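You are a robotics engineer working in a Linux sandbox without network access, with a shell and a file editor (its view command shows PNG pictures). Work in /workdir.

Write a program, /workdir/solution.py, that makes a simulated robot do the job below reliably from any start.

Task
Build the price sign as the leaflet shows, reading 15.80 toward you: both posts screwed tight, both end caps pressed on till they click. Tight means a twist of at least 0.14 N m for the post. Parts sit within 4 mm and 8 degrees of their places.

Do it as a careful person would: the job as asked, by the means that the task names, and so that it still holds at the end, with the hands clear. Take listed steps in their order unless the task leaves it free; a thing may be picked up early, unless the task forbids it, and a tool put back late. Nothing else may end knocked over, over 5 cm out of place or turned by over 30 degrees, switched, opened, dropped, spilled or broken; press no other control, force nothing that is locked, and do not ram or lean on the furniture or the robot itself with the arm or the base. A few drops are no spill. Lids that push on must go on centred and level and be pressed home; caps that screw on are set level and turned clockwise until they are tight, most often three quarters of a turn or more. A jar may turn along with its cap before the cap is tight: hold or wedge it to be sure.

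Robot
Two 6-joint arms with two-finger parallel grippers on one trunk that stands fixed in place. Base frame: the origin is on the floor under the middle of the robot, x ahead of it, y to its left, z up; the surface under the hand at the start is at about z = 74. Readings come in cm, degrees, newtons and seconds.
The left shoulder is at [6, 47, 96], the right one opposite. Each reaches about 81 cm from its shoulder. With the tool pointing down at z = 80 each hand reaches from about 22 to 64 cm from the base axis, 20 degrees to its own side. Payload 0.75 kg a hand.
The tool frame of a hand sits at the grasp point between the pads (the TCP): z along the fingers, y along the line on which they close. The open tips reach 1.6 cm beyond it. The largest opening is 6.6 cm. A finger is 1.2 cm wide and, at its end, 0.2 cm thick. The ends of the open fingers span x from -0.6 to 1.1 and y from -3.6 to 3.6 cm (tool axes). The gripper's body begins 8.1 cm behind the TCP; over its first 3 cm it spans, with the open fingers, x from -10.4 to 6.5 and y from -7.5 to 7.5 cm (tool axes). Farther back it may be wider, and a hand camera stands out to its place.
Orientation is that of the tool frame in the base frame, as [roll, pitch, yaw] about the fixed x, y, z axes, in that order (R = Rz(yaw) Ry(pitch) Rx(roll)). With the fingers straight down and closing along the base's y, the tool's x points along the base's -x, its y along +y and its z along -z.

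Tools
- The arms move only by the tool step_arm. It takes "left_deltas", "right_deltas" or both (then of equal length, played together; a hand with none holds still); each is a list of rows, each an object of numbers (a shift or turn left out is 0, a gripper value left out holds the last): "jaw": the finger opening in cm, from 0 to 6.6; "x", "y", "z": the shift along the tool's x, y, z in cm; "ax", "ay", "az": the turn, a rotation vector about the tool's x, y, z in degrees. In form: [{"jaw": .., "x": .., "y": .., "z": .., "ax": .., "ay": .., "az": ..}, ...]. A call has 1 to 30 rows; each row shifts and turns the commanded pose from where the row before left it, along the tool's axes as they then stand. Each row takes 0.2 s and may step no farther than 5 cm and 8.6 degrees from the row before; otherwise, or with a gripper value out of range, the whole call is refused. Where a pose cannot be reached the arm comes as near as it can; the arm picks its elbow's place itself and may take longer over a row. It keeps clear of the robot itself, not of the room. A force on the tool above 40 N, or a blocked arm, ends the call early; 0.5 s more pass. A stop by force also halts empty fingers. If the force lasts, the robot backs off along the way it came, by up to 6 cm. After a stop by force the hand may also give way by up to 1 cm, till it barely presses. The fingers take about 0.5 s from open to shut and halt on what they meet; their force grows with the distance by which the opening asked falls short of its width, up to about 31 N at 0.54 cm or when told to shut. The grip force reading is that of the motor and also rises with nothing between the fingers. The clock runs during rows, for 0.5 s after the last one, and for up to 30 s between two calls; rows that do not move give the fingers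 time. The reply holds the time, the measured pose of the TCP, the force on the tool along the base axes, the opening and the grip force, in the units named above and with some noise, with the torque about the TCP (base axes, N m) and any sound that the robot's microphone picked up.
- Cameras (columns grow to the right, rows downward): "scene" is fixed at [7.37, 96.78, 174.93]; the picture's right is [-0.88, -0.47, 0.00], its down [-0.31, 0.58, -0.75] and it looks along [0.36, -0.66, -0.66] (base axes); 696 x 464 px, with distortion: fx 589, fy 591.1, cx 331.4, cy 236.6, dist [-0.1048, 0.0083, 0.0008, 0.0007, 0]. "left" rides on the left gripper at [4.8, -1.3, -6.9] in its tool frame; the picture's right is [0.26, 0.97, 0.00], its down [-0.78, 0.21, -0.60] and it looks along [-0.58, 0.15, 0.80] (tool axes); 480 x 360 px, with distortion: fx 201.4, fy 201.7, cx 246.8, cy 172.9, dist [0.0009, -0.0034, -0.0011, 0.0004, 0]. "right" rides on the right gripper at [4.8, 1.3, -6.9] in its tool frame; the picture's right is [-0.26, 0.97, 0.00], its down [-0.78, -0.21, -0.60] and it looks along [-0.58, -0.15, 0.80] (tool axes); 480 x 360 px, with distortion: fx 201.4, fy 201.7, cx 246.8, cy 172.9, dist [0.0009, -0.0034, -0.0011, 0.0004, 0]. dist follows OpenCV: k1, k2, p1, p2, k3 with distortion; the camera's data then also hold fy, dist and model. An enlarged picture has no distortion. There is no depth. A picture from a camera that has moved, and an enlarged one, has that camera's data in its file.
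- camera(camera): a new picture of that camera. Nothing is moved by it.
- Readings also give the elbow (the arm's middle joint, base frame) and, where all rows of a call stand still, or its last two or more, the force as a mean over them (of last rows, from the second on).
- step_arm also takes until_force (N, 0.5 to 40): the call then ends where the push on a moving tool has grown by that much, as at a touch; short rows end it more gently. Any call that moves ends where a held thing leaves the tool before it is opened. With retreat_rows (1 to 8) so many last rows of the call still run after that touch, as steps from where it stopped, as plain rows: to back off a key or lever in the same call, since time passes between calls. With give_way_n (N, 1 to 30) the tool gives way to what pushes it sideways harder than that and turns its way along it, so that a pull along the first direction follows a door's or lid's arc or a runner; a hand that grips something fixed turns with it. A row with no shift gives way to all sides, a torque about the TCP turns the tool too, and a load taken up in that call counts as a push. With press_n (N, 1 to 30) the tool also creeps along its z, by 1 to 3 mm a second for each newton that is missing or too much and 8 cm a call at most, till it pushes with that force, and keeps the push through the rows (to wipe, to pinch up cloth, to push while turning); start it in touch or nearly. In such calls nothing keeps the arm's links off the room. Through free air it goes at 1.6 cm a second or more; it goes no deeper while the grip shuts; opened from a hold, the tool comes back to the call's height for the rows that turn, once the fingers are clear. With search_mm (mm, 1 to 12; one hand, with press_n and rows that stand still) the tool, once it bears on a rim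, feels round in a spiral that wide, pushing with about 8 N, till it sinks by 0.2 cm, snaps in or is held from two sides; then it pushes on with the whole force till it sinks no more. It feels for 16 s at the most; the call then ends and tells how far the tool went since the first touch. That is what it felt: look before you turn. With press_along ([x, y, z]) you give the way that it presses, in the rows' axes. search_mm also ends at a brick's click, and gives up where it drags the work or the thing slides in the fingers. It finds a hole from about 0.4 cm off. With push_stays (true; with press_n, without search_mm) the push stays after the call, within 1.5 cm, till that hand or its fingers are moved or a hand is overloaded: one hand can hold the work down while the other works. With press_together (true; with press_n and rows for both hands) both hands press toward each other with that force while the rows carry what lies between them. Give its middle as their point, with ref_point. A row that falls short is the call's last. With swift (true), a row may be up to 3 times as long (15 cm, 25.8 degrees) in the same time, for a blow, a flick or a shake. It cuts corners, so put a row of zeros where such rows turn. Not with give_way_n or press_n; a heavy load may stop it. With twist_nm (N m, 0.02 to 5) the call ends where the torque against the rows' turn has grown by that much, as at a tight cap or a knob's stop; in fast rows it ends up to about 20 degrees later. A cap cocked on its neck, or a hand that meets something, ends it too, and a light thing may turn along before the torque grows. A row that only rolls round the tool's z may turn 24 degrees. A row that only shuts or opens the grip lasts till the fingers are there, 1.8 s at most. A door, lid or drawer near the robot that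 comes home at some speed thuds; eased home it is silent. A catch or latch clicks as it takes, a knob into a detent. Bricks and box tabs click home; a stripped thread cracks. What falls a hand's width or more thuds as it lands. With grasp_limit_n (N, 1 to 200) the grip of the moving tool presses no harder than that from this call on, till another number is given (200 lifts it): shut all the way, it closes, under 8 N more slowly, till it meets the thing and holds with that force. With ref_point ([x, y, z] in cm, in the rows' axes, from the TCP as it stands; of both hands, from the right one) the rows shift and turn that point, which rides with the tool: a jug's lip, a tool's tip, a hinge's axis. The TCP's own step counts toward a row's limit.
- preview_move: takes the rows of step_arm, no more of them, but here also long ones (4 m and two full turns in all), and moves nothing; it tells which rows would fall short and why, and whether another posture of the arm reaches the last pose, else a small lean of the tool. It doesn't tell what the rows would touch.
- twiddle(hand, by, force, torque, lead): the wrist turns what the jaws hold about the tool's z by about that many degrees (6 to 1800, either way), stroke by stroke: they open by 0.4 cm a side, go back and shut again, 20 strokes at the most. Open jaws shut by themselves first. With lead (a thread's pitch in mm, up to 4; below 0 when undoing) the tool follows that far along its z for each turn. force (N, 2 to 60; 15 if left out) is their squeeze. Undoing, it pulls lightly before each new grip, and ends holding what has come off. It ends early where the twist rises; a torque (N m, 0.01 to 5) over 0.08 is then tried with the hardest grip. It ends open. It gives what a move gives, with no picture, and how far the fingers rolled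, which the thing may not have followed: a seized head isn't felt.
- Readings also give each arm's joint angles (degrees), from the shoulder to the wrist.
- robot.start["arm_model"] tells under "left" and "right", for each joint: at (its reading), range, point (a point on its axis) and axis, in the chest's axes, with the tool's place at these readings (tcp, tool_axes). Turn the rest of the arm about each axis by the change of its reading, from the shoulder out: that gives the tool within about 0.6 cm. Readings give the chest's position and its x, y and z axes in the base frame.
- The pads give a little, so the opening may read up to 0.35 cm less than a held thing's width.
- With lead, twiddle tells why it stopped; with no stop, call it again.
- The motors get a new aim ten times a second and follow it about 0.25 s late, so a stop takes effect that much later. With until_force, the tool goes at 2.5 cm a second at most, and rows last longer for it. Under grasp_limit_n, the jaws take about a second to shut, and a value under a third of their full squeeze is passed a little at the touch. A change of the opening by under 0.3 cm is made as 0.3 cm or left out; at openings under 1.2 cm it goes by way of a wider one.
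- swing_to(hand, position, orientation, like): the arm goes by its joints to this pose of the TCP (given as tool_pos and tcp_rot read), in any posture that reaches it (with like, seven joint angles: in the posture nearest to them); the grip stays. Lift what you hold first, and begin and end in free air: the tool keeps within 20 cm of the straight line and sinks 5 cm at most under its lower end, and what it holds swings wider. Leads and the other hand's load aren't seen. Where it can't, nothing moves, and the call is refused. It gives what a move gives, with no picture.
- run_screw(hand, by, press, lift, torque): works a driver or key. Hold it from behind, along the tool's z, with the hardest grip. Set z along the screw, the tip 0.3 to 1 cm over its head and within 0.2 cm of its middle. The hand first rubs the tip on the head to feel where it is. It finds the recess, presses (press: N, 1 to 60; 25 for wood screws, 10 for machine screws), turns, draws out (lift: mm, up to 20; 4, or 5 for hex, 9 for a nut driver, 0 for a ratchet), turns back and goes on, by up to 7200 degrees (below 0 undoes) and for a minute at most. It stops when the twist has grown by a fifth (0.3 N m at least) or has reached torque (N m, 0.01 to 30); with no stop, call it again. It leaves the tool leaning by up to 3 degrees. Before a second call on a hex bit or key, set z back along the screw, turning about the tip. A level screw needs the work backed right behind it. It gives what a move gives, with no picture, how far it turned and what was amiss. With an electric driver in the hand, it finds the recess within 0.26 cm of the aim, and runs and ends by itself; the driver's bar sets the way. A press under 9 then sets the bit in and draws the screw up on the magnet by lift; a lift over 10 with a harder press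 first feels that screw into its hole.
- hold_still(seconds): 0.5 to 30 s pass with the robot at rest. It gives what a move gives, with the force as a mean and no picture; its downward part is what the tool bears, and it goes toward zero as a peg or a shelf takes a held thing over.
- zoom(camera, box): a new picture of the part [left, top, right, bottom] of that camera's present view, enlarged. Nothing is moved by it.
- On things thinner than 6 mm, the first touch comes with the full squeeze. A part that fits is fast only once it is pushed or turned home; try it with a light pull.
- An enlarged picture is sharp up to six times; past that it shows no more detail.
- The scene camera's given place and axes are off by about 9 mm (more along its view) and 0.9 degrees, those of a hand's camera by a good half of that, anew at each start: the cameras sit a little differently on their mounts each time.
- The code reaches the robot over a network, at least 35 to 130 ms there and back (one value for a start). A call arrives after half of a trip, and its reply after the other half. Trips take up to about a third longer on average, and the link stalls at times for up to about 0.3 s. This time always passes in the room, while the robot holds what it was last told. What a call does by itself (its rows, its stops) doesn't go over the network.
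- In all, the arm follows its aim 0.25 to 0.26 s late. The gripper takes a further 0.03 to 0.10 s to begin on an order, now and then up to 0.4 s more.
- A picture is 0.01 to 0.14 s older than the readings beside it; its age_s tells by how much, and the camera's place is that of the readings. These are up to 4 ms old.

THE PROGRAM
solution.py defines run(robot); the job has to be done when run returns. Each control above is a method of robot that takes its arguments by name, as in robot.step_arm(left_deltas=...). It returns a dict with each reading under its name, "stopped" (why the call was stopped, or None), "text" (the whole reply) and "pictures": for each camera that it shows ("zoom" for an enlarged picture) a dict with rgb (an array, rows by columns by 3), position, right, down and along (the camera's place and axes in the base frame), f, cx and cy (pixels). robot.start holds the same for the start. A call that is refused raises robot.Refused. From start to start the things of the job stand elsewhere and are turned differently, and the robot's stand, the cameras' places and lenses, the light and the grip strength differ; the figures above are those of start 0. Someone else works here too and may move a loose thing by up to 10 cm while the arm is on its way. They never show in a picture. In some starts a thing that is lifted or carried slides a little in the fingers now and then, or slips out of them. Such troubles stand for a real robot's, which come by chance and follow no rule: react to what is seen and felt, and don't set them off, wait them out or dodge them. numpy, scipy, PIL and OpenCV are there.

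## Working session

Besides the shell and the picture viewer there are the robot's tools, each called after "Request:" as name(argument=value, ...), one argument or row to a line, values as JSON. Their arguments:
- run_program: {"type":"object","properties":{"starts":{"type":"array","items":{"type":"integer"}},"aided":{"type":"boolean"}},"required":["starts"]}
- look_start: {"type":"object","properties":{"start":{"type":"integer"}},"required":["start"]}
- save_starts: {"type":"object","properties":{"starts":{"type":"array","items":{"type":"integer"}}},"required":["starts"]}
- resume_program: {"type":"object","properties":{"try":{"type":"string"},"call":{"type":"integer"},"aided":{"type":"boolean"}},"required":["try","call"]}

Start 0 reads:
time_s: 0.0
left_tool_pos: [27.6, 8.92, 107.84]
left_tcp_rot: [179.3, -0.4, 179.9]
left_ft_force: [0.3, 0.1, 0.9]
left_torque: [0.0, 0.0, -0.03]
left_gripper_width: 6.59
left_finger_force: 0.0
left_joint angles: [60.4, 16.9, 0.0, 63.8, 0.1, 100.1, 60.3]
left_elbow: [13.08, 34.4, 123.0]
right_tool_pos: [39.17, -28.34, 103.1]
right_tcp_rot: [-179.6, -0.6, -180.0]
right_ft_force: [0.4, 0.2, 0.5]
right_torque: [-0.02, 0.06, -0.02]
right_gripper_width: 6.59
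right_finger_force: 0.0
right_joint angles: [29.4, 4.7, 0.0, 89.7, 0.0, 86.3, 29.3]
right_elbow: [13.32, -42.89, 125.4]
chest position: [-0.0, 0.01, 95.99]
chest axes: [[1.0, -0.0002, 0.0], [0.0002, 1.0, 0.0], [0.0, 0.0, 1.0]]
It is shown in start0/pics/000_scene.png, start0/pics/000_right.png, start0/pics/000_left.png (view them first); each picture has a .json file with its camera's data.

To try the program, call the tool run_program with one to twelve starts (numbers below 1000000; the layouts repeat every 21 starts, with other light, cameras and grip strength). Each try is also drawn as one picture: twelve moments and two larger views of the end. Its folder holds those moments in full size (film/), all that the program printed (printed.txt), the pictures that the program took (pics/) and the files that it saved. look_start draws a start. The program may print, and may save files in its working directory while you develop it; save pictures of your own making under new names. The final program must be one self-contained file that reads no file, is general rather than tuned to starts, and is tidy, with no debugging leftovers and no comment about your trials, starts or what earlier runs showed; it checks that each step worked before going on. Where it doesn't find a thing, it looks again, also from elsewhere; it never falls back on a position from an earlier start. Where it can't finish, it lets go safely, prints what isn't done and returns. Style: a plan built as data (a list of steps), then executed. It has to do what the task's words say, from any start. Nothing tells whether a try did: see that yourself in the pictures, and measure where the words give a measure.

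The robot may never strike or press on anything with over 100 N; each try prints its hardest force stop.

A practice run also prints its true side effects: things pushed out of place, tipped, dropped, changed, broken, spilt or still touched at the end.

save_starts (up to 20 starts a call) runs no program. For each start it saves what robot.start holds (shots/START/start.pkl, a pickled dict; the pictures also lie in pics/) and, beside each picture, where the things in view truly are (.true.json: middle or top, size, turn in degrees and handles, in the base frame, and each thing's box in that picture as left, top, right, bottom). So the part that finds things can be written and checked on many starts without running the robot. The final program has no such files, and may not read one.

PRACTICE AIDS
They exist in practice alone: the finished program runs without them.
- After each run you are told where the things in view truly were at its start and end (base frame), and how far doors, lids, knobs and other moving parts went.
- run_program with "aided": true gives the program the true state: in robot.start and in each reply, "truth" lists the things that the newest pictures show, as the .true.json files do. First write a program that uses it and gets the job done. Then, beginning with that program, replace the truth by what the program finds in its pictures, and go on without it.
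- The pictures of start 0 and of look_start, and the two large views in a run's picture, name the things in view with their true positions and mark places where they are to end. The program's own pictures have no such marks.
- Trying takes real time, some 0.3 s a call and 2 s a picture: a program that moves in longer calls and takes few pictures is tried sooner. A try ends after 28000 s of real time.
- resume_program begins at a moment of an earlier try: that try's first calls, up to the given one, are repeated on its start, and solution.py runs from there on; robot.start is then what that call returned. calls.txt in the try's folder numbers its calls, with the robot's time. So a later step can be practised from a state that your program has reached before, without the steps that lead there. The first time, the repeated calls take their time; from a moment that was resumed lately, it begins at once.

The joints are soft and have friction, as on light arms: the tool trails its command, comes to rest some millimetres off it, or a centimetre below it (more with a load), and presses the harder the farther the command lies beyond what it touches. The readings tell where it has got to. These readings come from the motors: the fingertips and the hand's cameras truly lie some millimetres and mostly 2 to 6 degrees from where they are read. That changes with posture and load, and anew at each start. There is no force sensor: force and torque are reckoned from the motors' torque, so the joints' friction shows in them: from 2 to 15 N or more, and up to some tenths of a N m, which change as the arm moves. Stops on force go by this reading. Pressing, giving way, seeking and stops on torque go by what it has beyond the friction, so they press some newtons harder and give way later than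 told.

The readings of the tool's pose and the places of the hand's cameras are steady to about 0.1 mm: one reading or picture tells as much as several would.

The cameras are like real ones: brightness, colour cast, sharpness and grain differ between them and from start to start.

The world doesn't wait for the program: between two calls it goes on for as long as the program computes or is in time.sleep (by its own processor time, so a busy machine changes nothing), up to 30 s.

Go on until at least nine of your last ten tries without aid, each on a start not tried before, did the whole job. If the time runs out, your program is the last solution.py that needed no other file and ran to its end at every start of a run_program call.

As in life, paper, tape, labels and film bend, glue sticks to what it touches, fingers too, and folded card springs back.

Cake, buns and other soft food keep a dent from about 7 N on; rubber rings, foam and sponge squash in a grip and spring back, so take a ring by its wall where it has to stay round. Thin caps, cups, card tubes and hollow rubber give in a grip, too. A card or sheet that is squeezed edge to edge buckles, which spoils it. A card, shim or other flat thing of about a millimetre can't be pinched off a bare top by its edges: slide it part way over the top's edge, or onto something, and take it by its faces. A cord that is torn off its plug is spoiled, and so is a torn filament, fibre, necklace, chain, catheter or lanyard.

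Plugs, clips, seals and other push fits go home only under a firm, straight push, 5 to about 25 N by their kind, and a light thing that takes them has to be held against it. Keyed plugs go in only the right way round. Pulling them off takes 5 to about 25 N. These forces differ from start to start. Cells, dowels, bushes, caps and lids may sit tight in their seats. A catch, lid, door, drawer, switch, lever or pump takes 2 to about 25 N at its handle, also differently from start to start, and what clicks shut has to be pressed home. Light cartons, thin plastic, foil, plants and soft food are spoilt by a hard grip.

```bash
cd /workdir; ls -laR . | head -50; cat start0/pics/*.json; nproc; free -g; python3 -c "import cv2, scipy, numpy; print(cv2.__version__, scipy.__version__, numpy.__version__)"
```

```text
.:
total 16
drwxr-xr-x  4 agent agent 4096 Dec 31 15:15 .
drwxr-xr-x 22 root  root  4096 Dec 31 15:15 ..
drwxr-xr-x  2 agent agent 4096 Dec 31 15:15 pics
drwxr-xr-x  3 agent agent 4096 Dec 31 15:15 start0

./pics:
total 8
drwxr-xr-x 2 agent agent 4096 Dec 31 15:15 .
drwxr-xr-x 4 agent agent 4096 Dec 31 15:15 ..

./start0:
total 12
drwxr-xr-x 3 agent agent 4096 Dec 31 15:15 .
drwxr-xr-x 4 agent agent 4096 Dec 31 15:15 ..
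drwxr-xr-x 2 agent agent 4096 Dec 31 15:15 pics

./start0/pics:
total 892
drwxr-xr-x 2 agent agent   4096 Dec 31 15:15 .
drwxr-xr-x 3 agent agent   4096 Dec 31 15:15 ..
-rw-r--r-- 1 agent agent    272 Jan  1  1970 000_left.json
-rw-r--r-- 1 agent agent 195132 Jan  1  1970 000_left.png
-rw-r--r-- 1 agent agent    276 Jan  1  1970 000_right.json
-rw-r--r-- 1 agent agent 181442 Jan  1  1970 000_right.png
-rw-r--r-- 1 agent agent    273 Jan  1  1970 000_scene.json
-rw-r--r-- 1 agent agent 510437 Jan  1  1970 000_scene.png
{"position": [22.88, 7.56, 114.76], "right": [-0.2555, 0.9667, 0.0135], "down": [0.781, 0.1981, 0.5922], "along": [0.5699, 0.1618, -0.8056], "f": 201.4, "cx": 246.8, "cy": 172.9, "fy": 201.7, "dist": [0.0009, -0.0034, -0.0011, 0.0004, 0], "model": "radial", "age_s": 0.12}{"position": [34.48, -26.95, 110.1], "right": [0.2548, 0.967, -0.0093], "down": [0.7829, -0.2007, 0.5889], "along": [0.5676, -0.1573, -0.8082], "f": 201.4, "cx": 246.8, "cy": 172.9, "fy": 201.7, "dist": [0.0009, -0.0034, -0.0011, 0.0004, 0], "model": "radial", "age_s": 0.112}{"position": [7.37, 96.78, 174.93], "right": [-0.8807, -0.4737, 0.0], "down": [-0.3114, 0.5791, -0.7535], "along": [0.3569, -0.6636, -0.6575], "f": 589.0, "cx": 331.4, "cy": 236.6, "fy": 591.1, "dist": [-0.1048, 0.0083, 0.0008, 0.0007, 0], "model": "radial", "age_s": 0.11}2
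               total        used        free      shared  buff/cache   available
Mem:               3           0           3           0           0           3
Swap:              0           0           0
4.12.0 1.16.1 2.3.5
```

View /workdir/start0/pics/000_scene.png

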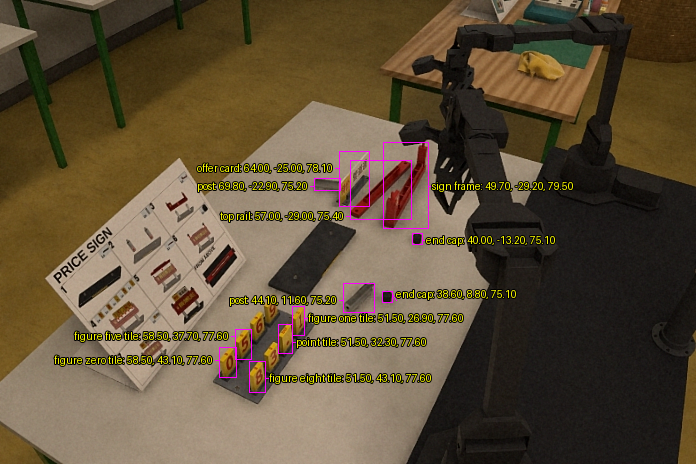

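View /workdir/start0/pics/000_right.png

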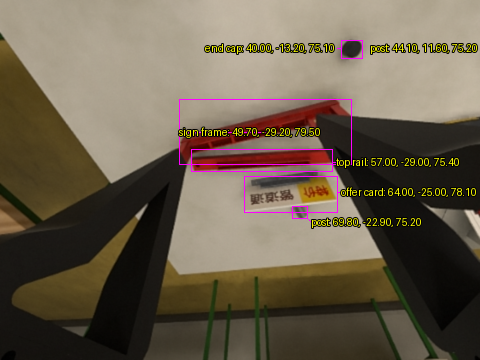

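View /workdir/start0/pics/000_left.png

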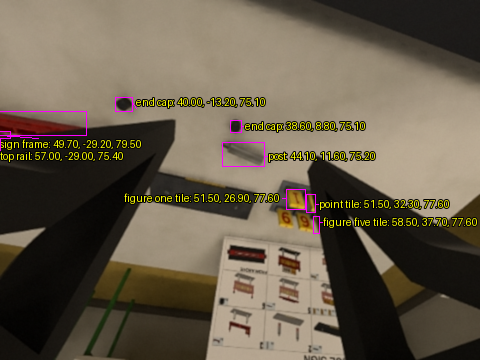

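Request:
save_starts(
  starts=[0,1,2,3,4,5,6,7,8,9,10,11,12,13,14,15,16,17,18,19],
)

```text
shots/0: start.pkl, pics/000_scene.true.json, pics/000_right.true.json, pics/000_left.true.json
shots/1: start.pkl, pics/000_scene.true.json, pics/000_right.true.json, pics/000_left.true.json
shots/2: start.pkl, pics/000_scene.true.json, pics/000_right.true.json, pics/000_left.true.json
shots/3: start.pkl, pics/000_scene.true.json, pics/000_right.true.json, pics/000_left.true.json
shots/4: start.pkl, pics/000_scene.true.json, pics/000_right.true.json, pics/000_left.true.json
shots/5: start.pkl, pics/000_scene.true.json, pics/000_right.true.json, pics/000_left.true.json
shots/6: start.pkl, pics/000_scene.true.json, pics/000_right.true.json, pics/000_left.true.json
shots/7: start.pkl, pics/000_scene.true.json, pics/000_right.true.json, pics/000_left.true.json
shots/8: start.pkl, pics/000_scene.true.json, pics/000_right.true.json, pics/000_left.true.json
shots/9: start.pkl, pics/000_scene.true.json, pics/000_right.true.json, pics/000_left.true.json
shots/10: start.pkl, pics/000_scene.true.json, pics/000_right.true.json, pics/000_left.true.json
shots/11: start.pkl, pics/000_scene.true.json, pics/000_right.true.json, pics/000_left.true.json
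shots/12: start.pkl, pics/000_scene.true.json, pics/000_right.true.json, pics/000_left.true.json
shots/13: start.pkl, pics/000_scene.true.json, pics/000_right.true.json, pics/000_left.true.json
shots/14: start.pkl, pics/000_scene.true.json, pics/000_right.true.json, pics/000_left.true.json
shots/15: start.pkl, pics/000_scene.true.json, pics/000_right.true.json, pics/000_left.true.json
shots/16: start.pkl, pics/000_scene.true.json, pics/000_right.true.json, pics/000_left.true.json
shots/17: start.pkl, pics/000_scene.true.json, pics/000_right.true.json, pics/000_left.true.json
shots/18: start.pkl, pics/000_scene.true.json, pics/000_right.true.json, pics/000_left.true.json
shots/19: start.pkl, pics/000_scene.true.json, pics/000_right.true.json, pics/000_left.true.json
```

```bash
cd /workdir; ls -R shots | head -40; cat shots/0/pics/*scene*.true.json 2>/dev/null || cat shots/0/*.true.json
```

```text
shots:
0
1
10
11
12
13
14
15
16
17
18
19
2
3
4
5
6
7
8
9

shots/0:
pics
start.pkl

shots/0/pics:
000_left.json
000_left.png
000_left.true.json
000_right.json
000_right.png
000_right.true.json
000_scene.json
000_scene.png
000_scene.true.json

shots/1:
pics
start.pkl
{"time_s": 0.0, "things": [{"name": "sign frame", "centre": [49.7, -29.2, 79.5], "size": [29.0, 2.8, 11.1], "yaw": -86.0, "tilt": 0, "foot_top_z": [74.0, 85.1], "box": [383, 142, 428, 228]}, {"name": "figure one tile", "centre": [51.5, 26.9, 77.6], "size": [3.6, 1.0, 6.2], "yaw": -90.0, "tilt": 0, "foot_top_z": [74.5, 80.7], "box": [292, 306, 304, 335]}, {"name": "figure five tile", "centre": [58.5, 37.7, 77.6], "size": [3.6, 1.0, 6.2], "yaw": -90.0, "tilt": 0, "foot_top_z": [74.5, 80.7], "box": [235, 329, 251, 359]}, {"name": "point tile", "centre": [51.5, 32.3, 77.6], "size": [3.6, 1.0, 6.2], "yaw": -90.0, "tilt":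 0, "foot_top_z": [74.5, 80.7], "box": [278, 324, 292, 353]}, {"name": "figure eight tile", "centre": [51.5, 43.1, 77.6], "size": [3.6, 1.0, 6.2], "yaw": -90.0, "tilt": 0, "foot_top_z": [74.5, 80.7], "box": [249, 361, 265, 392]}, {"name": "figure zero tile", "centre": [58.5, 43.1, 77.6], "size": [3.6, 1.0, 6.2], "yaw": -90.0, "tilt": 0, "foot_top_z": [74.5, 80.7], "box": [219, 347, 236, 377]}, {"name": "top rail", "centre": [57.0, -29.0, 75.4], "size": [29.4, 2.8, 2.8], "yaw": -96.0, "tilt": 0, "foot_top_z": [74.0, 76.8], "box": [350, 160, 411, 219]}, {"name": "offer card", "centre": [64.0, -25.0, 78.1], "size": [18.0, 0.5, 7.5], "yaw": -90.0, "tilt": 0, "foot_top_z": [74.4, 81.9], "box": [339, 151, 369, 206]}, {"name": "post", "centre": [44.1, 11.6, 75.2], "size": [2.5, 2.5, 9.6], "yaw": -101.0, "tilt": 90, "foot_top_z": [74.0, 76.5], "box": [343, 283, 374, 312]}, {"name": "post", "centre": [69.8, -22.9, 75.2], "size": [2.5, 2.5, 9.6], "yaw": -74.0, "tilt": 90, "foot_top_z": [73.8, 76.7], "box": [314, 178, 340, 190]}, {"name": "end cap", "centre": [38.6, 8.8, 75.1], "size": [2.2, 2.2, 2.2], "yaw": -174.0, "tilt": 0, "foot_top_z": [74.0, 76.2], "box": [382, 291, 392, 302]}, {"name": "end cap", "centre": [40.0, -13.2, 75.1], "size": [2.2, 2.2, 2.2], "yaw": 108.0, "tilt": 0, "foot_top_z": [74.0, 76.2], "box": [412, 233, 422, 244]}]}
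```

```bash
cd /workdir; python3 -c "
import pickle, json, numpy as np
s=pickle.load(open('shots/0/start.pkl','rb'))
for k,v in s.items():
    if k=='pictures':
        for c,p in v.items():
            print(c,{kk:(vv.shape if hasattr(vv,'shape') and kk=='rgb' else vv) for kk,vv in p.items()})
    else: print(k,':',v)
"
for i in $(seq 0 19); do echo "--- $i"; python3 -c "
import json
d=json.load(open('shots/$i/pics/000_scene.true.json'))
for t in d['things']: print('  ',t['name'],t['centre'],t['size'],t['yaw'],t['tilt'],t['foot_top_z'])
"; done | head -150
```

```text
stopped : None
text : time_s: 0.0
left_tool_pos: [27.6, 8.92, 107.84]
left_tcp_rot: [179.3, -0.4, 179.9]
left_ft_force: [0.3, 0.1, 0.9]
left_torque: [0.0, 0.0, -0.03]
left_gripper_width: 6.59
left_finger_force: 0.0
left_joint angles: [60.4, 16.9, 0.0, 63.8, 0.1, 100.1, 60.3]
left_elbow: [13.08, 34.4, 123.0]
right_tool_pos: [39.17, -28.34, 103.1]
right_tcp_rot: [-179.6, -0.6, -180.0]
right_ft_force: [0.4, 0.2, 0.5]
right_torque: [-0.02, 0.06, -0.02]
right_gripper_width: 6.59
right_finger_force: 0.0
right_joint angles: [29.4, 4.7, 0.0, 89.7, 0.0, 86.3, 29.3]
right_elbow: [13.32, -42.89, 125.4]
chest position: [-0.0, 0.01, 95.99]
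chest axes: [[1.0, -0.0002, 0.0], [0.0002, 1.0, 0.0], [0.0, 0.0, 1.0]]
time_s : 0.0
left_tool_pos : [27.6, 8.92, 107.84]
left_tcp_rot : [179.3, -0.4, 179.9]
left_ft_force : [0.3, 0.1, 0.9]
left_torque : [0.0, 0.0, -0.03]
left_gripper_width : 6.59
left_finger_force : 0.0
left_joint angles : [60.4, 16.9, 0.0, 63.8, 0.1, 100.1, 60.3]
left_elbow : [13.08, 34.4, 123.0]
right_tool_pos : [39.17, -28.34, 103.1]
right_tcp_rot : [-179.6, -0.6, -180.0]
right_ft_force : [0.4, 0.2, 0.5]
right_torque : [-0.02, 0.06, -0.02]
right_gripper_width : 6.59
right_finger_force : 0.0
right_joint angles : [29.4, 4.7, 0.0, 89.7, 0.0, 86.3, 29.3]
right_elbow : [13.32, -42.89, 125.4]
chest position : [-0.0, 0.01, 95.99]
chest axes : [[1.0, -0.0002, 0.0], [0.0002, 1.0, 0.0], [0.0, 0.0, 1.0]]
scene {'position': array([  7.37,  96.78, 174.93]), 'right': array([-0.8807, -0.4737,  0.    ]), 'down': array([-0.3114,  0.5791, -0.7535]), 'along': array([ 0.3569, -0.6636, -0.6575]), 'f': 589.0, 'cx': 331.4, 'cy': 236.6, 'fy': 591.1, 'dist': array([-0.1048,  0.0083,  0.0008,  0.0007,  0.    ]), 'model': 'radial', 'age_s': 0.11, 'rgb': (464, 696, 3)}
right {'position': array([ 34.48, -26.95, 110.1 ]), 'right': array([ 0.2548,  0.967 , -0.0093]), 'down': array([ 0.7829, -0.2007,  0.5889]), 'along': array([ 0.5676, -0.1573, -0.8082]), 'f': 201.4, 'cx': 246.8, 'cy': 172.9, 'fy': 201.7, 'dist': array([ 0.0009, -0.0034, -0.0011,  0.0004,  0.    ]), 'model': 'radial', 'age_s': 0.112, 'rgb': (360, 480, 3)}
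left {'position': array([ 22.88,   7.56, 114.76]), 'right': array([-0.2555,  0.9667,  0.0135]), 'down': array([0.781 , 0.1981, 0.5922]), 'along': array([ 0.5699,  0.1618, -0.8056]), 'f': 201.4, 'cx': 246.8, 'cy': 172.9, 'fy': 201.7, 'dist': array([ 0.0009, -0.0034, -0.0011,  0.0004,  0.    ]), 'model': 'radial', 'age_s': 0.12, 'rgb': (360, 480, 3)}
arm_model : {'left': {'at': [60.4, 16.94, 0.0, 63.77, 0.05, 100.06, 60.29], 'range': [[-175.0, 175.0], [-104.0, 70.0], [0.0, 0.0], [2.0, 178.0], [-175.0, 175.0], [-105.0, 126.0], [-175.0, 175.0]], 'point': [[6.0, 47.0, -4.81], [6.0, 47.0, 0.0], [6.0, 47.0, 0.0], [13.13, 34.44, 26.96], [22.88, 17.28, 30.19], [27.76, 8.7, 31.8], [27.68, 8.82, 21.33]], 'axis': [[0.0, 0.0, -1.0], [0.8695, 0.4939, 0.0], [0.0, 0.0, 0.0], [0.8695, 0.4939, 0.0], [-0.4874, 0.8581, -0.1613], [0.8696, 0.4938, -0.0009], [0.0075, -0.0114, 0.9999]], 'slides': [False, False, False, False, False, False, False], 'tcp': [27.61, 8.93, 11.83], 'tool_axes': [[-1.0, 0.0013, 0.0067], [0.0013, 0.9999, 0.0114], [-0.0067, 0.0114, -0.9999]]}, 'right': {'at': [29.37, 4.72, 0.0, 89.72, -0.04, 86.28, 29.32], 'range': [[-175.0, 175.0], [-104.0, 70.0], [0.0, 0.0], [2.0, 178.0], [-175.0, 175.0], [-105.0, 126.0], [-175.0, 175.0]], 'point': [[6.0, -47.0, -4.8], [6.0, -47.0, 0.0], [6.0, -47.0, 0.0], [13.32, -42.88, 29.41], [30.7, -33.1, 27.86], [39.39, -28.21, 27.09], [39.28, -28.28, 16.61]], 'axis': [[0.0, 0.0, 1.0], [-0.4905, 0.8714, 0.0], [0.0, 0.0, 0.0], [-0.4905, 0.8714, 0.0], [0.8688, 0.4891, -0.0774], [-0.4906, 0.8714, -0.0007], [-0.0107, -0.0068, -0.9999]], 'slides': [False, False, False, False, False, False, False], 'tcp': [39.18, -28.34, 7.11], 'tool_axes': [[-1.0, -0.0002, 0.0099], [-0.0003, 1.0, -0.0068], [-0.0099, -0.0068, -0.9999]]}}
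--- 0
   sign frame [49.7, -29.2, 79.5] [29.0, 2.8, 11.1] -86.0 0 [74.0, 85.1]
   figure one tile [51.5, 26.9, 77.6] [3.6, 1.0, 6.2] -90.0 0 [74.5, 80.7]
   figure five tile [58.5, 37.7, 77.6] [3.6, 1.0, 6.2] -90.0 0 [74.5, 80.7]
   point tile [51.5, 32.3, 77.6] [3.6, 1.0, 6.2] -90.0 0 [74.5, 80.7]
   figure eight tile [51.5, 43.1, 77.6] [3.6, 1.0, 6.2] -90.0 0 [74.5, 80.7]
   figure zero tile [58.5, 43.1, 77.6] [3.6, 1.0, 6.2] -90.0 0 [74.5, 80.7]
   top rail [57.0, -29.0, 75.4] [29.4, 2.8, 2.8] -96.0 0 [74.0, 76.8]
   offer card [64.0, -25.0, 78.1] [18.0, 0.5, 7.5] -90.0 0 [74.4, 81.9]
   post [44.1, 11.6, 75.2] [2.5, 2.5, 9.6] -101.0 90 [74.0, 76.5]
   post [69.8, -22.9, 75.2] [2.5, 2.5, 9.6] -74.0 90 [73.8, 76.7]
   end cap [38.6, 8.8, 75.1] [2.2, 2.2, 2.2] -174.0 0 [74.0, 76.2]
   end cap [40.0, -13.2, 75.1] [2.2, 2.2, 2.2] 108.0 0 [74.0, 76.2]
--- 1
   sign frame [48.8, -20.1, 79.5] [29.0, 2.8, 11.1] -68.0 0 [74.0, 85.1]
   figure one tile [56.5, 31.9, 77.6] [3.6, 1.0, 6.2] -90.0 0 [74.5, 80.7]
   figure five tile [63.5, 42.7, 77.6] [3.6, 1.0, 6.2] -90.0 0 [74.5, 80.7]
   point tile [56.5, 37.3, 77.6] [3.6, 1.0, 6.2] -90.0 0 [74.5, 80.7]
   figure eight tile [56.5, 48.1, 77.6] [3.6, 1.0, 6.2] -90.0 0 [74.5, 80.7]
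   figure zero tile [63.5, 48.1, 77.6] [3.6, 1.0, 6.2] -90.0 0 [74.5, 80.7]
   top rail [60.2, -21.3, 75.4] [29.4, 2.8, 2.8] -85.0 0 [74.0, 76.8]
   offer card [69.0, -20.0, 78.1] [18.0, 0.5, 7.5] -90.0 0 [74.4, 81.9]
   post [46.2, 44.2, 75.2] [2.5, 2.5, 9.6] -129.0 90 [74.0, 76.5]
   post [50.4, 2.4, 75.2] [2.5, 2.5, 9.6] -15.0 90 [74.0, 76.5]
   end cap [48.1, 21.6, 75.1] [2.2, 2.2, 2.2] -46.0 0 [74.0, 76.2]
   end cap [53.8, 16.2, 75.1] [2.2, 2.2, 2.2] 63.0 0 [74.0, 76.2]
--- 2
   sign frame [46.2, -29.7, 79.5] [29.0, 2.8, 11.1] -92.0 0 [74.0, 85.1]
   figure one tile [56.5, 31.9, 77.6] [3.6, 1.0, 6.2] -90.0 0 [74.5, 80.7]
   figure five tile [63.5, 42.7, 77.6] [3.6, 1.0, 6.2] -90.0 0 [74.5, 80.7]
   point tile [56.5, 37.3, 77.6] [3.6, 1.0, 6.2] -90.0 0 [74.5, 80.7]
   figure eight tile [56.5, 48.1, 77.6] [3.6, 1.0, 6.2] -90.0 0 [74.5, 80.7]
   figure zero tile [63.5, 48.1, 77.6] [3.6, 1.0, 6.2] -90.0 0 [74.5, 80.7]
   top rail [41.2, -7.8, 75.4] [29.4, 2.8, 2.8] -16.0 0 [74.0, 76.8]
   offer card [69.0, -20.0, 78.1] [18.0, 0.5, 7.5] -90.0 0 [74.4, 81.9]
   post [48.6, 22.7, 75.2] [2.5, 2.5, 9.6] -95.0 90 [74.0, 76.5]
   post [51.9, 10.2, 75.2] [2.5, 2.5, 9.6] -91.0 90 [74.0, 76.5]
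   end cap [55.2, 19.8, 75.1] [2.2, 2.2, 2.2] 157.0 0 [74.0, 76.2]
   end cap [46.1, 9.2, 75.1] [2.2, 2.2, 2.2] -51.0 0 [74.0, 76.2]
--- 3
   sign frame [35.6, -25.6, 79.5] [29.0, 2.8, 11.1] 89.0 0 [74.0, 85.1]
   figure one tile [51.5, 16.9, 77.6] [3.6, 1.0, 6.2] -90.0 0 [74.5, 80.7]
   figure five tile [58.5, 27.7, 77.6] [3.6, 1.0, 6.2] -90.0 0 [74.5, 80.7]
   point tile [51.5, 22.3, 77.6] [3.6, 1.0, 6.2] -90.0 0 [74.5, 80.7]
   figure eight tile [51.5, 33.1, 77.6] [3.6, 1.0, 6.2] -90.0 0 [74.5, 80.7]
   figure zero tile [58.5, 33.1, 77.6] [3.6, 1.0, 6.2] -90.0 0 [74.5, 80.7]
   top rail [53.1, -37.5, 75.4] [29.4, 2.8, 2.8] 101.0 0 [74.0, 76.8]
   offer card [64.0, -35.0, 78.1] [18.0, 0.5, 7.5] -90.0 0 [74.4, 81.9]
   post [38.7, 10.0, 75.2] [2.5, 2.5, 9.6] 97.0 90 [74.0, 76.5]
   post [70.9, -19.4, 75.2] [2.5, 2.5, 9.6] 44.0 90 [74.0, 76.5]
   end cap [46.4, 12.8, 75.1] [2.2, 2.2, 2.2] -104.0 0 [74.0, 76.2]
   end cap [50.2, -5.5, 75.1] [2.2, 2.2, 2.2] 53.0 0 [74.0, 76.2]
   figure nine tile [58.5, 16.9, 77.6] [3.6, 1.0, 6.2] -90.0 0 [74.5, 80.7]
   figure three tile [51.5, 27.7, 77.6] [3.6, 1.0, 6.2] -90.0 0 [74.5, 80.7]
   figure six tile [58.5, 22.3, 77.6] [3.6, 1.0, 6.2] -90.0 0 [74.5, 80.7]
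   sign base [60.0, -5.0, 75.2] [27.0, 10.0, 2.5] -90.0 0 [74.0, 76.5]
--- 4
   sign frame [42.3, -8.5, 79.5] [29.0, 2.8, 11.1] -7.0 0 [74.0, 85.1]
   figure one tile [46.5, 31.9, 77.6] [3.6, 1.0, 6.2] -90.0 0 [74.5, 80.7]
   figure five tile [53.5, 42.7, 77.6] [3.6, 1.0, 6.2] -90.0 0 [74.5, 80.7]
   point tile [46.5, 37.3, 77.6] [3.6, 1.0, 6.2] -90.0 0 [74.5, 80.7]
   figure eight tile [46.5, 48.1, 77.6] [3.6, 1.0, 6.2] -90.0 0 [74.5, 80.7]
   figure zero tile [53.5, 48.1, 77.6] [3.6, 1.0, 6.2] -90.0 0 [74.5, 80.7]
   top rail [46.8, -33.3, 75.4] [29.4, 2.8, 2.8] -95.0 0 [74.0, 76.8]
   offer card [59.0, -20.0, 78.1] [18.0, 0.5, 7.5] -90.0 0 [74.4, 81.9]
   post [41.8, 44.4, 75.2] [2.5, 2.5, 9.6] -59.0 90 [74.0, 76.5]
   post [39.7, -21.4, 75.2] [2.5, 2.5, 9.6] -103.0 90 [74.0, 76.5]
   end cap [43.7, 16.9, 75.1] [2.2, 2.2, 2.2] -119.0 0 [74.0, 76.2]
   end cap [33.2, 16.2, 75.1] [2.2, 2.2, 2.2] -36.0 0 [74.0, 76.2]
   sign base [55.0, 10.0, 75.2] [27.0, 10.0, 2.5] -90.0 0 [74.0, 76.5]
   figure nine tile [53.5, 31.9, 77.6] [3.6, 1.0, 6.2] -90.0 0 [74.5, 80.7]
   figure six tile [53.5, 37.3, 77.6] [3.6, 1.0, 6.2] -90.0 0 [74.5, 80.7]
   figure three tile [46.5, 42.7, 77.6] [3.6, 1.0, 6.2] -90.0 0 [74.5, 80.7]
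--- 5
   sign frame [53.8, -30.6, 79.5] [29.0, 2.8, 11.1] -78.0 0 [74.0, 85.1]
   figure one tile [51.5, 26.9, 77.6] [3.6, 1.0, 6.2] -90.0 0 [74.5, 80.7]
   figure five tile [58.5, 37.7, 77.6] [3.6, 1.0, 6.2] -90.0 0 [74.5, 80.7]
   point tile [51.5, 32.3, 77.6] [3.6, 1.0, 6.2] -90.0 0 [74.5, 80.7]
   figure eight tile [51.5, 43.1, 77.6] [3.6, 1.0, 6.2] -90.0 0 [74.5, 80.7]
   figure zero tile [58.5, 43.1, 77.6] [3.6, 1.0, 6.2] -90.0 0 [74.5, 80.7]
   top rail [30.6, -10.2, 75.4] [29.4, 2.8, 2.8] 79.0 0 [74.0, 76.8]
   offer card [64.0, -25.0, 78.1] [18.0, 0.5, 7.5] -90.0 0 [74.4, 81.9]
   post [45.1, 16.7, 75.2] [2.5, 2.5, 9.6] 160.0 90 [74.0, 76.5]
   post [43.0, 4.8, 75.2] [2.5, 2.5, 9.6] -19.0 90 [74.0, 76.5]
   end cap [51.2, 11.2, 75.1] [2.2, 2.2, 2.2] 6.0 0 [74.0, 76.2]
   end cap [49.2, -5.2, 75.1] [2.2, 2.2, 2.2] -111.0 0 [74.0, 76.2]
   figure nine tile [58.5, 26.9, 77.6] [3.6, 1.0, 6.2] -90.0 0 [74.5, 80.7]
   figure three tile [51.5, 37.7, 77.6] [3.6, 1.0, 6.2] -90.0 0 [74.5, 80.7]
   figure six tile [58.5, 32.3, 77.6] [3.6, 1.0, 6.2] -90.0 0 [74.5, 80.7]
   sign base [60.0, 5.0, 75.2] [27.0, 10.0, 2.5] -90.0 0 [74.0, 76.5]
--- 6
   sign frame [36.2, -11.3, 79.5] [29.0, 2.8, 11.1] -63.0 0 [74.0, 85.1]
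   figure one tile [56.5, 31.9, 77.6] [3.6, 1.0, 6.2] -90.0 0 [74.5, 80.7]
   figure five tile [63.5, 42.7, 77.6] [3.6, 1.0, 6.2] -90.0 0 [74.5, 80.7]
   point tile [56.5, 37.3, 77.6] [3.6, 1.0, 6.2] -90.0 0 [74.5, 80.7]
   figure eight tile [56.5, 48.1, 77.6] [3.6, 1.0, 6.2] -90.0 0 [74.5, 80.7]
   figure zero tile [63.5, 48.1, 77.6] [3.6, 1.0, 6.2] -90.0 0 [74.5, 80.7]
   top rail [54.5, -20.3, 75.4] [29.4, 2.8, 2.8] -73.0 0 [74.0, 76.8]
   offer card [69.0, -20.0, 78.1] [18.0, 0.5, 7.5] -90.0 0 [74.4, 81.9]
   post [41.7, 24.6, 75.2] [2.5, 2.5, 9.6] -158.0 90 [74.0, 76.5]
   post [53.9, 6.7, 75.2] [2.5, 2.5, 9.6] 122.0 90 [74.0, 76.5]
   end cap [49.6, 21.3, 75.1] [2.2, 2.2, 2.2] -98.0 0 [74.0, 76.2]
   end cap [42.2, 9.3, 75.1] [2.2, 2.2, 2.2] -180.0 0 [74.0, 76.2]
--- 7
   sign frame [35.1, -20.7, 79.5] [29.0, 2.8, 11.1] 130.0 0 [74.0, 85.1]
   figure one tile [51.5, 31.9, 77.6] [3.6, 1.0, 6.2] -90.0 0 [74.5, 80.7]
   figure five tile [58.5, 42.7, 77.6] [3.6, 1.0, 6.2] -90.0 0 [74.5, 80.7]
   point tile [51.5, 37.3, 77.6] [3.6, 1.0, 6.2] -90.0 0 [74.5, 80.7]
   figure eight tile [51.5, 48.1, 77.6] [3.6, 1.0, 6.2] -90.0 0 [74.5, 80.7]
   figure zero tile [58.5, 48.1, 77.6] [3.6, 1.0, 6.2] -90.0 0 [74.5, 80.7]
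   top rail [56.9, -25.5, 75.4] [29.4, 2.8, 2.8] -84.0 0 [74.0, 76.8]
   offer card [64.0, -20.0, 78.1] [18.0, 0.5, 7.5] -90.0 0 [74.4, 81.9]
   post [37.0, 34.6, 75.2] [2.5, 2.5, 9.6] 116.0 90 [74.0, 76.5]
   post [47.5, -1.2, 75.2] [2.5, 2.5, 9.6] -25.0 90 [74.0, 76.5]
   end cap [71.4, 23.7, 75.1] [2.2, 2.2, 2.2] -52.0 0 [74.0, 76.2]
   end cap [47.1, 14.2, 75.1] [2.2, 2.2, 2.2] 52.0 0 [74.0, 76.2]
   figure nine tile [58.5, 31.9, 77.6] [3.6, 1.0, 6.2] -90.0 0 [74.5, 80.7]
   sign base [60.0, 10.0, 75.2] [27.0, 10.0, 2.5] -90.0 0 [74.0, 76.5]
   figure three tile [51.5, 42.7, 77.6] [3.6, 1.0, 6.2] -90.0 0 [74.5, 80.7]
--- 8
   sign frame [54.6, -23.4, 79.5] [29.0, 2.8, 11.1] -84.0 0 [74.0, 85.1]
   figure one tile [56.5, 31.9, 77.6] [3.6, 1.0, 6.2] -90.0 0 [74.5, 80.7]
   figure five tile [63.5, 42.7, 77.6] [3.6, 1.0, 6.2] -90.0 0 [74.5, 80.7]
   point tile [56.5, 37.3, 77.6] [3.6, 1.0, 6.2] -90.0 0 [74.5, 80.7]
   figure eight tile [56.5, 48.1, 77.6] [3.6, 1.0, 6.2] -90.0 0 [74.5, 80.7]
   figure zero tile [63.5, 48.1, 77.6] [3.6, 1.0, 6.2] -90.0 0 [74.5, 80.7]
   top rail [62.6, -25.1, 75.4] [29.4, 2.8, 2.8] -92.0 0 [74.0, 76.8]
   offer card [69.0, -20.0, 78.1] [18.0, 0.5, 7.5] -90.0 0 [74.4, 81.9]
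   post [47.2, 38.6, 75.2] [2.5, 2.5, 9.6] -149.0 90 [74.0, 76.5]
   post [44.4, -11.3, 75.2] [2.5, 2.5, 9.6] 47.0 90 [74.0, 76.5]
   end cap [50.2, 14.1, 75.1] [2.2, 2.2, 2.2] 15.0 0 [74.0, 76.2]
   end cap [56.6, 4.3, 75.1] [2.2, 2.2, 2.2] -163.0 0 [74.0, 76.2]
--- 9
   sign frame [49.5, -26.6, 79.5] [29.0, 2.8, 11.1] 89.0 0 [74.0, 85.1]
   figure one tile [46.5, 31.9, 77.6] [3.6, 1.0, 6.2] -90.0 0 [74.5, 80.7]
   figure five tile [53.5, 42.7, 77.6] [3.6, 1.0, 6.2] -90.0 0 [74.5, 80.7]
   point tile [46.5, 37.3, 77.6] [3.6, 1.0, 6.2] -90.0 0 [74.5, 80.7]
   figure eight tile [46.5, 48.1, 77.6] [3.6, 1.0, 6.2] -90.0 0 [74.5, 80.7]
   figure zero tile [53.5, 48.1, 77.6] [3.6, 1.0, 6.2] -90.0 0 [74.5, 80.7]
   top rail [31.5, -25.5, 75.4] [29.4, 2.8, 2.8] -75.0 0 [74.0, 76.8]
   offer card [59.0, -20.0, 78.1] [18.0, 0.5, 7.5] -90.0 0 [74.4, 81.9]
   post [42.6, 23.3, 75.2] [2.5, 2.5, 9.6] -178.0 90 [74.0, 76.5]
   post [38.2, 15.6, 75.2] [2.5, 2.5, 9.6] 10.0 90 [74.0, 76.5]
   end cap [39.3, 36.9, 75.1] [2.2, 2.2, 2.2] -96.0 0 [74.0, 76.2]
   end cap [45.7, 3.5, 75.1] [2.2, 2.2, 2.2] -113.0 0 [74.0, 76.2]
   figure nine tile [53.5, 31.9, 77.6] [3.6, 1.0, 6.2] -90.0 0 [74.5, 80.7]
   sign base [55.0, 10.0, 75.2] [27.0, 10.0, 2.5] -90.0 0 [74.0, 76.5]
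   figure six tile [53.5, 37.3, 77.6] [3.6, 1.0, 6.2] -90.0 0 [74.5, 80.7]
   figure three tile [46.5, 42.7, 77.6] [3.6, 1.0, 6.2] -90.0 0 [74.5, 80.7]
--- 10Exception ignored on flushing sys.stdout:
BrokenPipeError: [Errno 32] Broken pipe
```

Request:
look_start(
  start=1,
)

```text
time_s: 0.0
left_tool_pos: [31.22, 16.76, 107.97]
left_tcp_rot: [179.5, -0.4, 179.9]
left_ft_force: [-0.6, -0.1, -0.1]
left_torque: [0.02, 0.06, -0.01]
left_gripper_width: 6.6
left_finger_force: 0.0
left_joint angles: [50.2, 7.4, 0.0, 76.9, 0.0, 96.4, 50.0]
left_elbow: [12.29, 39.49, 125.0]
right_tool_pos: [33.39, -11.71, 99.3]
right_tcp_rot: [-179.6, -0.4, -180.0]
right_ft_force: [-0.1, 0.0, -0.8]
right_torque: [-0.01, 0.02, 0.0]
right_gripper_width: 6.6
right_finger_force: 0.1
right_joint angles: [52.2, 18.2, 0.0, 78.2, 0.1, 84.2, 52.1]
right_elbow: [15.2, -35.11, 122.6]
chest position: [0.01, 0.0, 95.99]
chest axes: [[1.0, 0.0, 0.0], [0.0, 1.0, 0.0], [0.0, 0.0, 1.0]]
pictures: runs/002_start1/pics/000_scene.png, runs/002_start1/pics/000_right.png, runs/002_start1/pics/000_left.png
```

View /workdir/runs/002_start1/pics/000_scene.png

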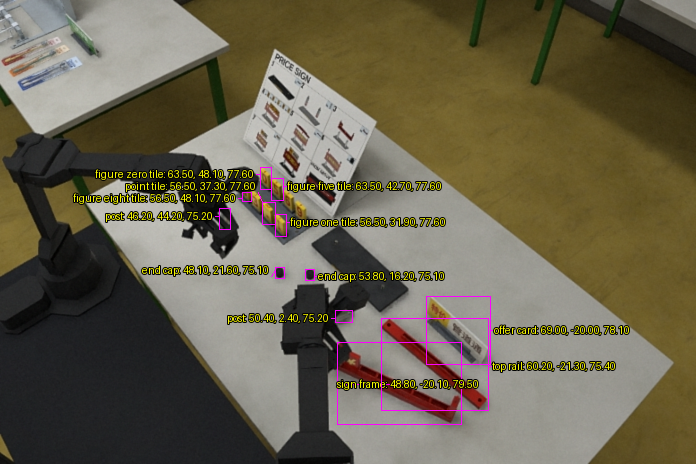

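```bash
cd /workdir; cat > solution.py << 'EOF'
import numpy as np
def run(robot):
    for box in ([40,150,260,400],[50,230,150,330],[110,170,210,270],[70,290,170,390],[150,220,250,320],[100,240,200,340],[205,295,315,405],[260,210,370,300],[305,135,440,240],[335,270,405,325]):
        r = robot.zoom(camera="scene", box=box)
        p = r["pictures"]["zoom"]
        print(box, {k:(v.shape if k=='rgb' else v) for k,v in p.items()})
    print(r["text"])
    print(robot.start.get("truth"))
    print([a for a in dir(robot) if not a.startswith('_')])
EOF
```

```text
(no output)
```

Request:
run_program(
  starts=[0],
  aided=true,
)

```text
start 0: the program ran to its end; ended at 1 s after 10 calls; force stops 0; side effects: none; picture: runs/003_start0/film.png
truly, at the start (base frame, cm): sign frame middle [49.7, -29.2, 79.5], turned -86.0 degrees; figure one tile middle [51.5, 26.9, 77.6], turned -90.0 degrees; figure five tile middle [58.5, 37.7, 77.6], turned -90.0 degrees; point tile middle [51.5, 32.3, 77.6], turned -90.0 degrees; figure eight tile middle [51.5, 43.1, 77.6], turned -90.0 degrees; figure zero tile middle [58.5, 43.1, 77.6], turned -90.0 degrees; top rail middle [57.0, -29.0, 75.4], turned -96.0 degrees; offer card middle [64.0, -25.0, 78.1], turned -90.0 degrees; post middle [44.1, 11.6, 75.2], turned -101.0 degrees; post middle [69.8, -22.9, 75.2], turned -74.0 degrees; end cap middle [38.6, 8.8, 75.1], turned -174.0 degrees; end cap middle [40.0, -13.2, 75.1], turned 108.0 degrees
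truly, at the end (base frame, cm): sign frame middle [49.7, -29.2, 79.5], turned -86.0 degrees; figure one tile middle [51.5, 26.9, 77.6], turned -90.0 degrees; figure five tile middle [58.5, 37.7, 77.6], turned -90.0 degrees; point tile middle [51.5, 32.3, 77.6], turned -90.0 degrees; figure eight tile middle [51.5, 43.1, 77.6], turned -90.0 degrees; figure zero tile middle [58.5, 43.1, 77.6], turned -90.0 degrees; top rail middle [57.0, -29.0, 75.4], turned -96.0 degrees; offer card middle [64.0, -25.0, 78.1], turned -90.0 degrees; post middle [44.1, 11.6, 75.2], turned -101.0 degrees; post middle [69.8, -22.9, 75.2], turned -74.0 degrees; end cap middle [38.6, 8.8, 75.1], turned -174.0 degrees; end cap middle [40.0, -13.2, 75.1], turned 108.0 degrees
60, 210, 370, 300] {'position': array([  7.37,  96.78, 174.93]), 'right': array([-0.8807, -0.4737,  0.    ]), 'down': array([-0.3114,  0.5791, -0.7535]), 'along': array([ 0.3569, -0.6636, -0.6575]), 'f': 3012.5, 'cx': 432.2, 'cy': 135.8, 'age_s': 0.101, 'rgb': (460, 696, 3)}
[305, 135, 440, 240] {'position': array([  7.37,  96.78, 174.93]), 'right': array([-0.8807, -0.4737,  0.    ]), 'down': array([-0.3114,  0.5791, -0.7535]), 'along': array([ 0.3569, -0.6636, -0.6575]), 'f': 2569.6, 'cx': 167.1, 'cy': 444.7, 'age_s': 0.118, 'rgb': (460, 696, 3)}
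[335, 270, 405, 325] {'position': array([  7.37,  96.78, 174.93]), 'right': array([-0.8807, -0.4737,  0.    ]), 'down': array([-0.3114,  0.5791, -0.7535]), 'along': array([ 0.3569, -0.6636, -0.6575]), 'f': 4920.6, 'cx': 24.3, 'cy': -278.5, 'age_s': 0.111, 'rgb': (460, 696, 3)}
8.35 times; it has an f, cx and cy of its own
[{'name': 'sign frame', 'centre': [49.7, -29.2, 79.5], 'size': [29.0, 2.8, 11.1], 'yaw': -86.0, 'tilt': 0, 'foot_top_z': [74.0, 85.1]}, {'name': 'figure one tile', 'centre': [51.5, 26.9, 77.6], 'size': [3.6, 1.0, 6.2], 'yaw': -90.0, 'tilt': 0, 'foot_top_z': [74.5, 80.7]}, {'name': 'figure five tile', 'centre': [58.5, 37.7, 77.6], 'size': [3.6, 1.0, 6.2], 'yaw': -90.0, 'tilt': 0, 'foot_top_z': [74.5, 80.7]}, {'name': 'point tile', 'centre': [51.5, 32.3, 77.6], 'size': [3.6, 1.0, 6.2], 'yaw': -90.0, 'tilt': 0, 'foot_top_z': [74.5, 80.7]}, {'name': 'figure eight tile', 'centre': [51.5, 43.1, 77.6], 'size': [3.6, 1.0, 6.2], 'yaw': -90.0, 'tilt': 0, 'foot_top_z': [74.5, 80.7]}, {'name': 'figure zero tile', 'centre': [58.5, 43.1, 77.6], 'size': [3.6, 1.0, 6.2], 'yaw': -90.0, 'tilt': 0, 'foot_top_z': [74.5, 80.7]}, {'name': 'top rail', 'centre': [57.0, -29.0, 75.4], 'size': [29.4, 2.8, 2.8], 'yaw': -96.0, 'tilt': 0, 'foot_top_z': [74.0, 76.8]}, {'name': 'offer card', 'centre': [64.0, -25.0, 78.1], 'size': [18.0, 0.5, 7.5], 'yaw': -90.0, 'tilt': 0, 'foot_top_z': [74.4, 81.9]}, {'name': 'post', 'centre': [44.1, 11.6, 75.2], 'size': [2.5, 2.5, 9.6], 'yaw': -101.0, 'tilt': 90, 'foot_top_z': [74.0, 76.5]}, {'name': 'post', 'centre': [69.8, -22.9, 75.2], 'size': [2.5, 2.5, 9.6], 'yaw': -74.0, 'tilt': 90, 'foot_top_z': [73.8, 76.7]}, {'name': 'end cap', 'centre': [38.6, 8.8, 75.1], 'size': [2.2, 2.2, 2.2], 'yaw': -174.0, 'tilt': 0, 'foot_top_z': [74.0, 76.2]}, {'name':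 'end cap', 'centre': [40.0, -13.2, 75.1], 'size': [2.2, 2.2, 2.2], 'yaw': 108.0, 'tilt': 0, 'foot_top_z': [74.0, 76.2]}]
['Refused', 'start']
```

```bash
cd /workdir; ls -R runs/003_start0; cat runs/003_start0/calls.txt; head -c 1500 runs/003_start0/printed.txt
```

```text
runs/003_start0:
calls.txt
film
film.png
pics
printed.txt
solution.py

runs/003_start0/film:
00_0s.png
01_0s.png
02_0s.png
03_0s.png
04_0s.png
05_0s.png
06_1s.png
07_1s.png
08_1s.png
09_1s.png
10_1s.png
11_1s.png

runs/003_start0/pics:
000_left.json
000_left.png
000_right.json
000_right.png
000_scene.json
000_scene.png
001_zoom.json
001_zoom.png
002_zoom.json
002_zoom.png
003_zoom.json
003_zoom.png
004_zoom.json
004_zoom.png
005_zoom.json
005_zoom.png
006_zoom.json
006_zoom.png
007_zoom.json
007_zoom.png
008_zoom.json
008_zoom.png
009_zoom.json
009_zoom.png
010_zoom.json
010_zoom.png
1 0.0 s zoom
2 0.1 s zoom
3 0.1 s zoom
4 0.2 s zoom
5 0.2 s zoom
6 0.3 s zoom
7 0.3 s zoom
8 0.4 s zoom
9 0.4 s zoom
10 0.5 s zoom
[40, 150, 260, 400] {'position': array([  7.37,  96.78, 174.93]), 'right': array([-0.8807, -0.4737,  0.    ]), 'down': array([-0.3114,  0.5791, -0.7535]), 'along': array([ 0.3569, -0.6636, -0.6575]), 'f': 1050.9, 'cx': 681.4, 'cy': 158.8, 'age_s': 0.117, 'rgb': (460, 696, 3)}
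[50, 230, 150, 330] {'position': array([  7.37,  96.78, 174.93]), 'right': array([-0.8807, -0.4737,  0.    ]), 'down': array([-0.3114,  0.5791, -0.7535]), 'along': array([ 0.3569, -0.6636, -0.6575]), 'f': 2644.2, 'cx': 1409.5, 'cy': 30.6, 'age_s': 0.1, 'rgb': (460, 696, 3)}
[110, 170, 210, 270] {'position': array([  7.37,  96.78, 174.93]), 'right': array([-0.8807, -0.4737,  0.    ]), 'down': array([-0.3114,  0.5791, -0.7535]), 'along': array([ 0.3569, -0.6636, -0.6575]), 'f': 2670.0, 'cx': 1135.3, 'cy': 306.6, 'age_s': 0.117, 'rgb': (460, 696, 3)}
[70, 290, 170, 390] {'position': array([  7.37,  96.78, 174.93]), 'right': array([-0.8807, -0.4737,  0.    ]), 'down': array([-0.3114,  0.5791, -0.7535]), 'along': array([ 0.3569, -0.6636, -0.6575]), 'f': 2614.3, 'cx': 1307.1, 'cy': -238.4, 'age_s': 0.1, 'rgb': (460, 696, 3)}
[150, 220, 250, 320] {'position': array([  7.37,  96.78, 174.93]), 'right': array([-0.8807, -0.4737,  0.    ]), 'down': array([-0.3114,  0.5791, -0.7535]), 'along': array([ 0.3569, -0.6636, -0.6575]), 'f': 2684.3, 'cx': 952.5, 'cy': 76.3, 'age_s': 0.094, 'rgb': (460, 696, 3)}
[100, 240, 200, 340] {'position': array([  7.37,  96.78, 174.93]), 'right': array([-0.8807, -0.4737,  0.    ]), 'do
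```

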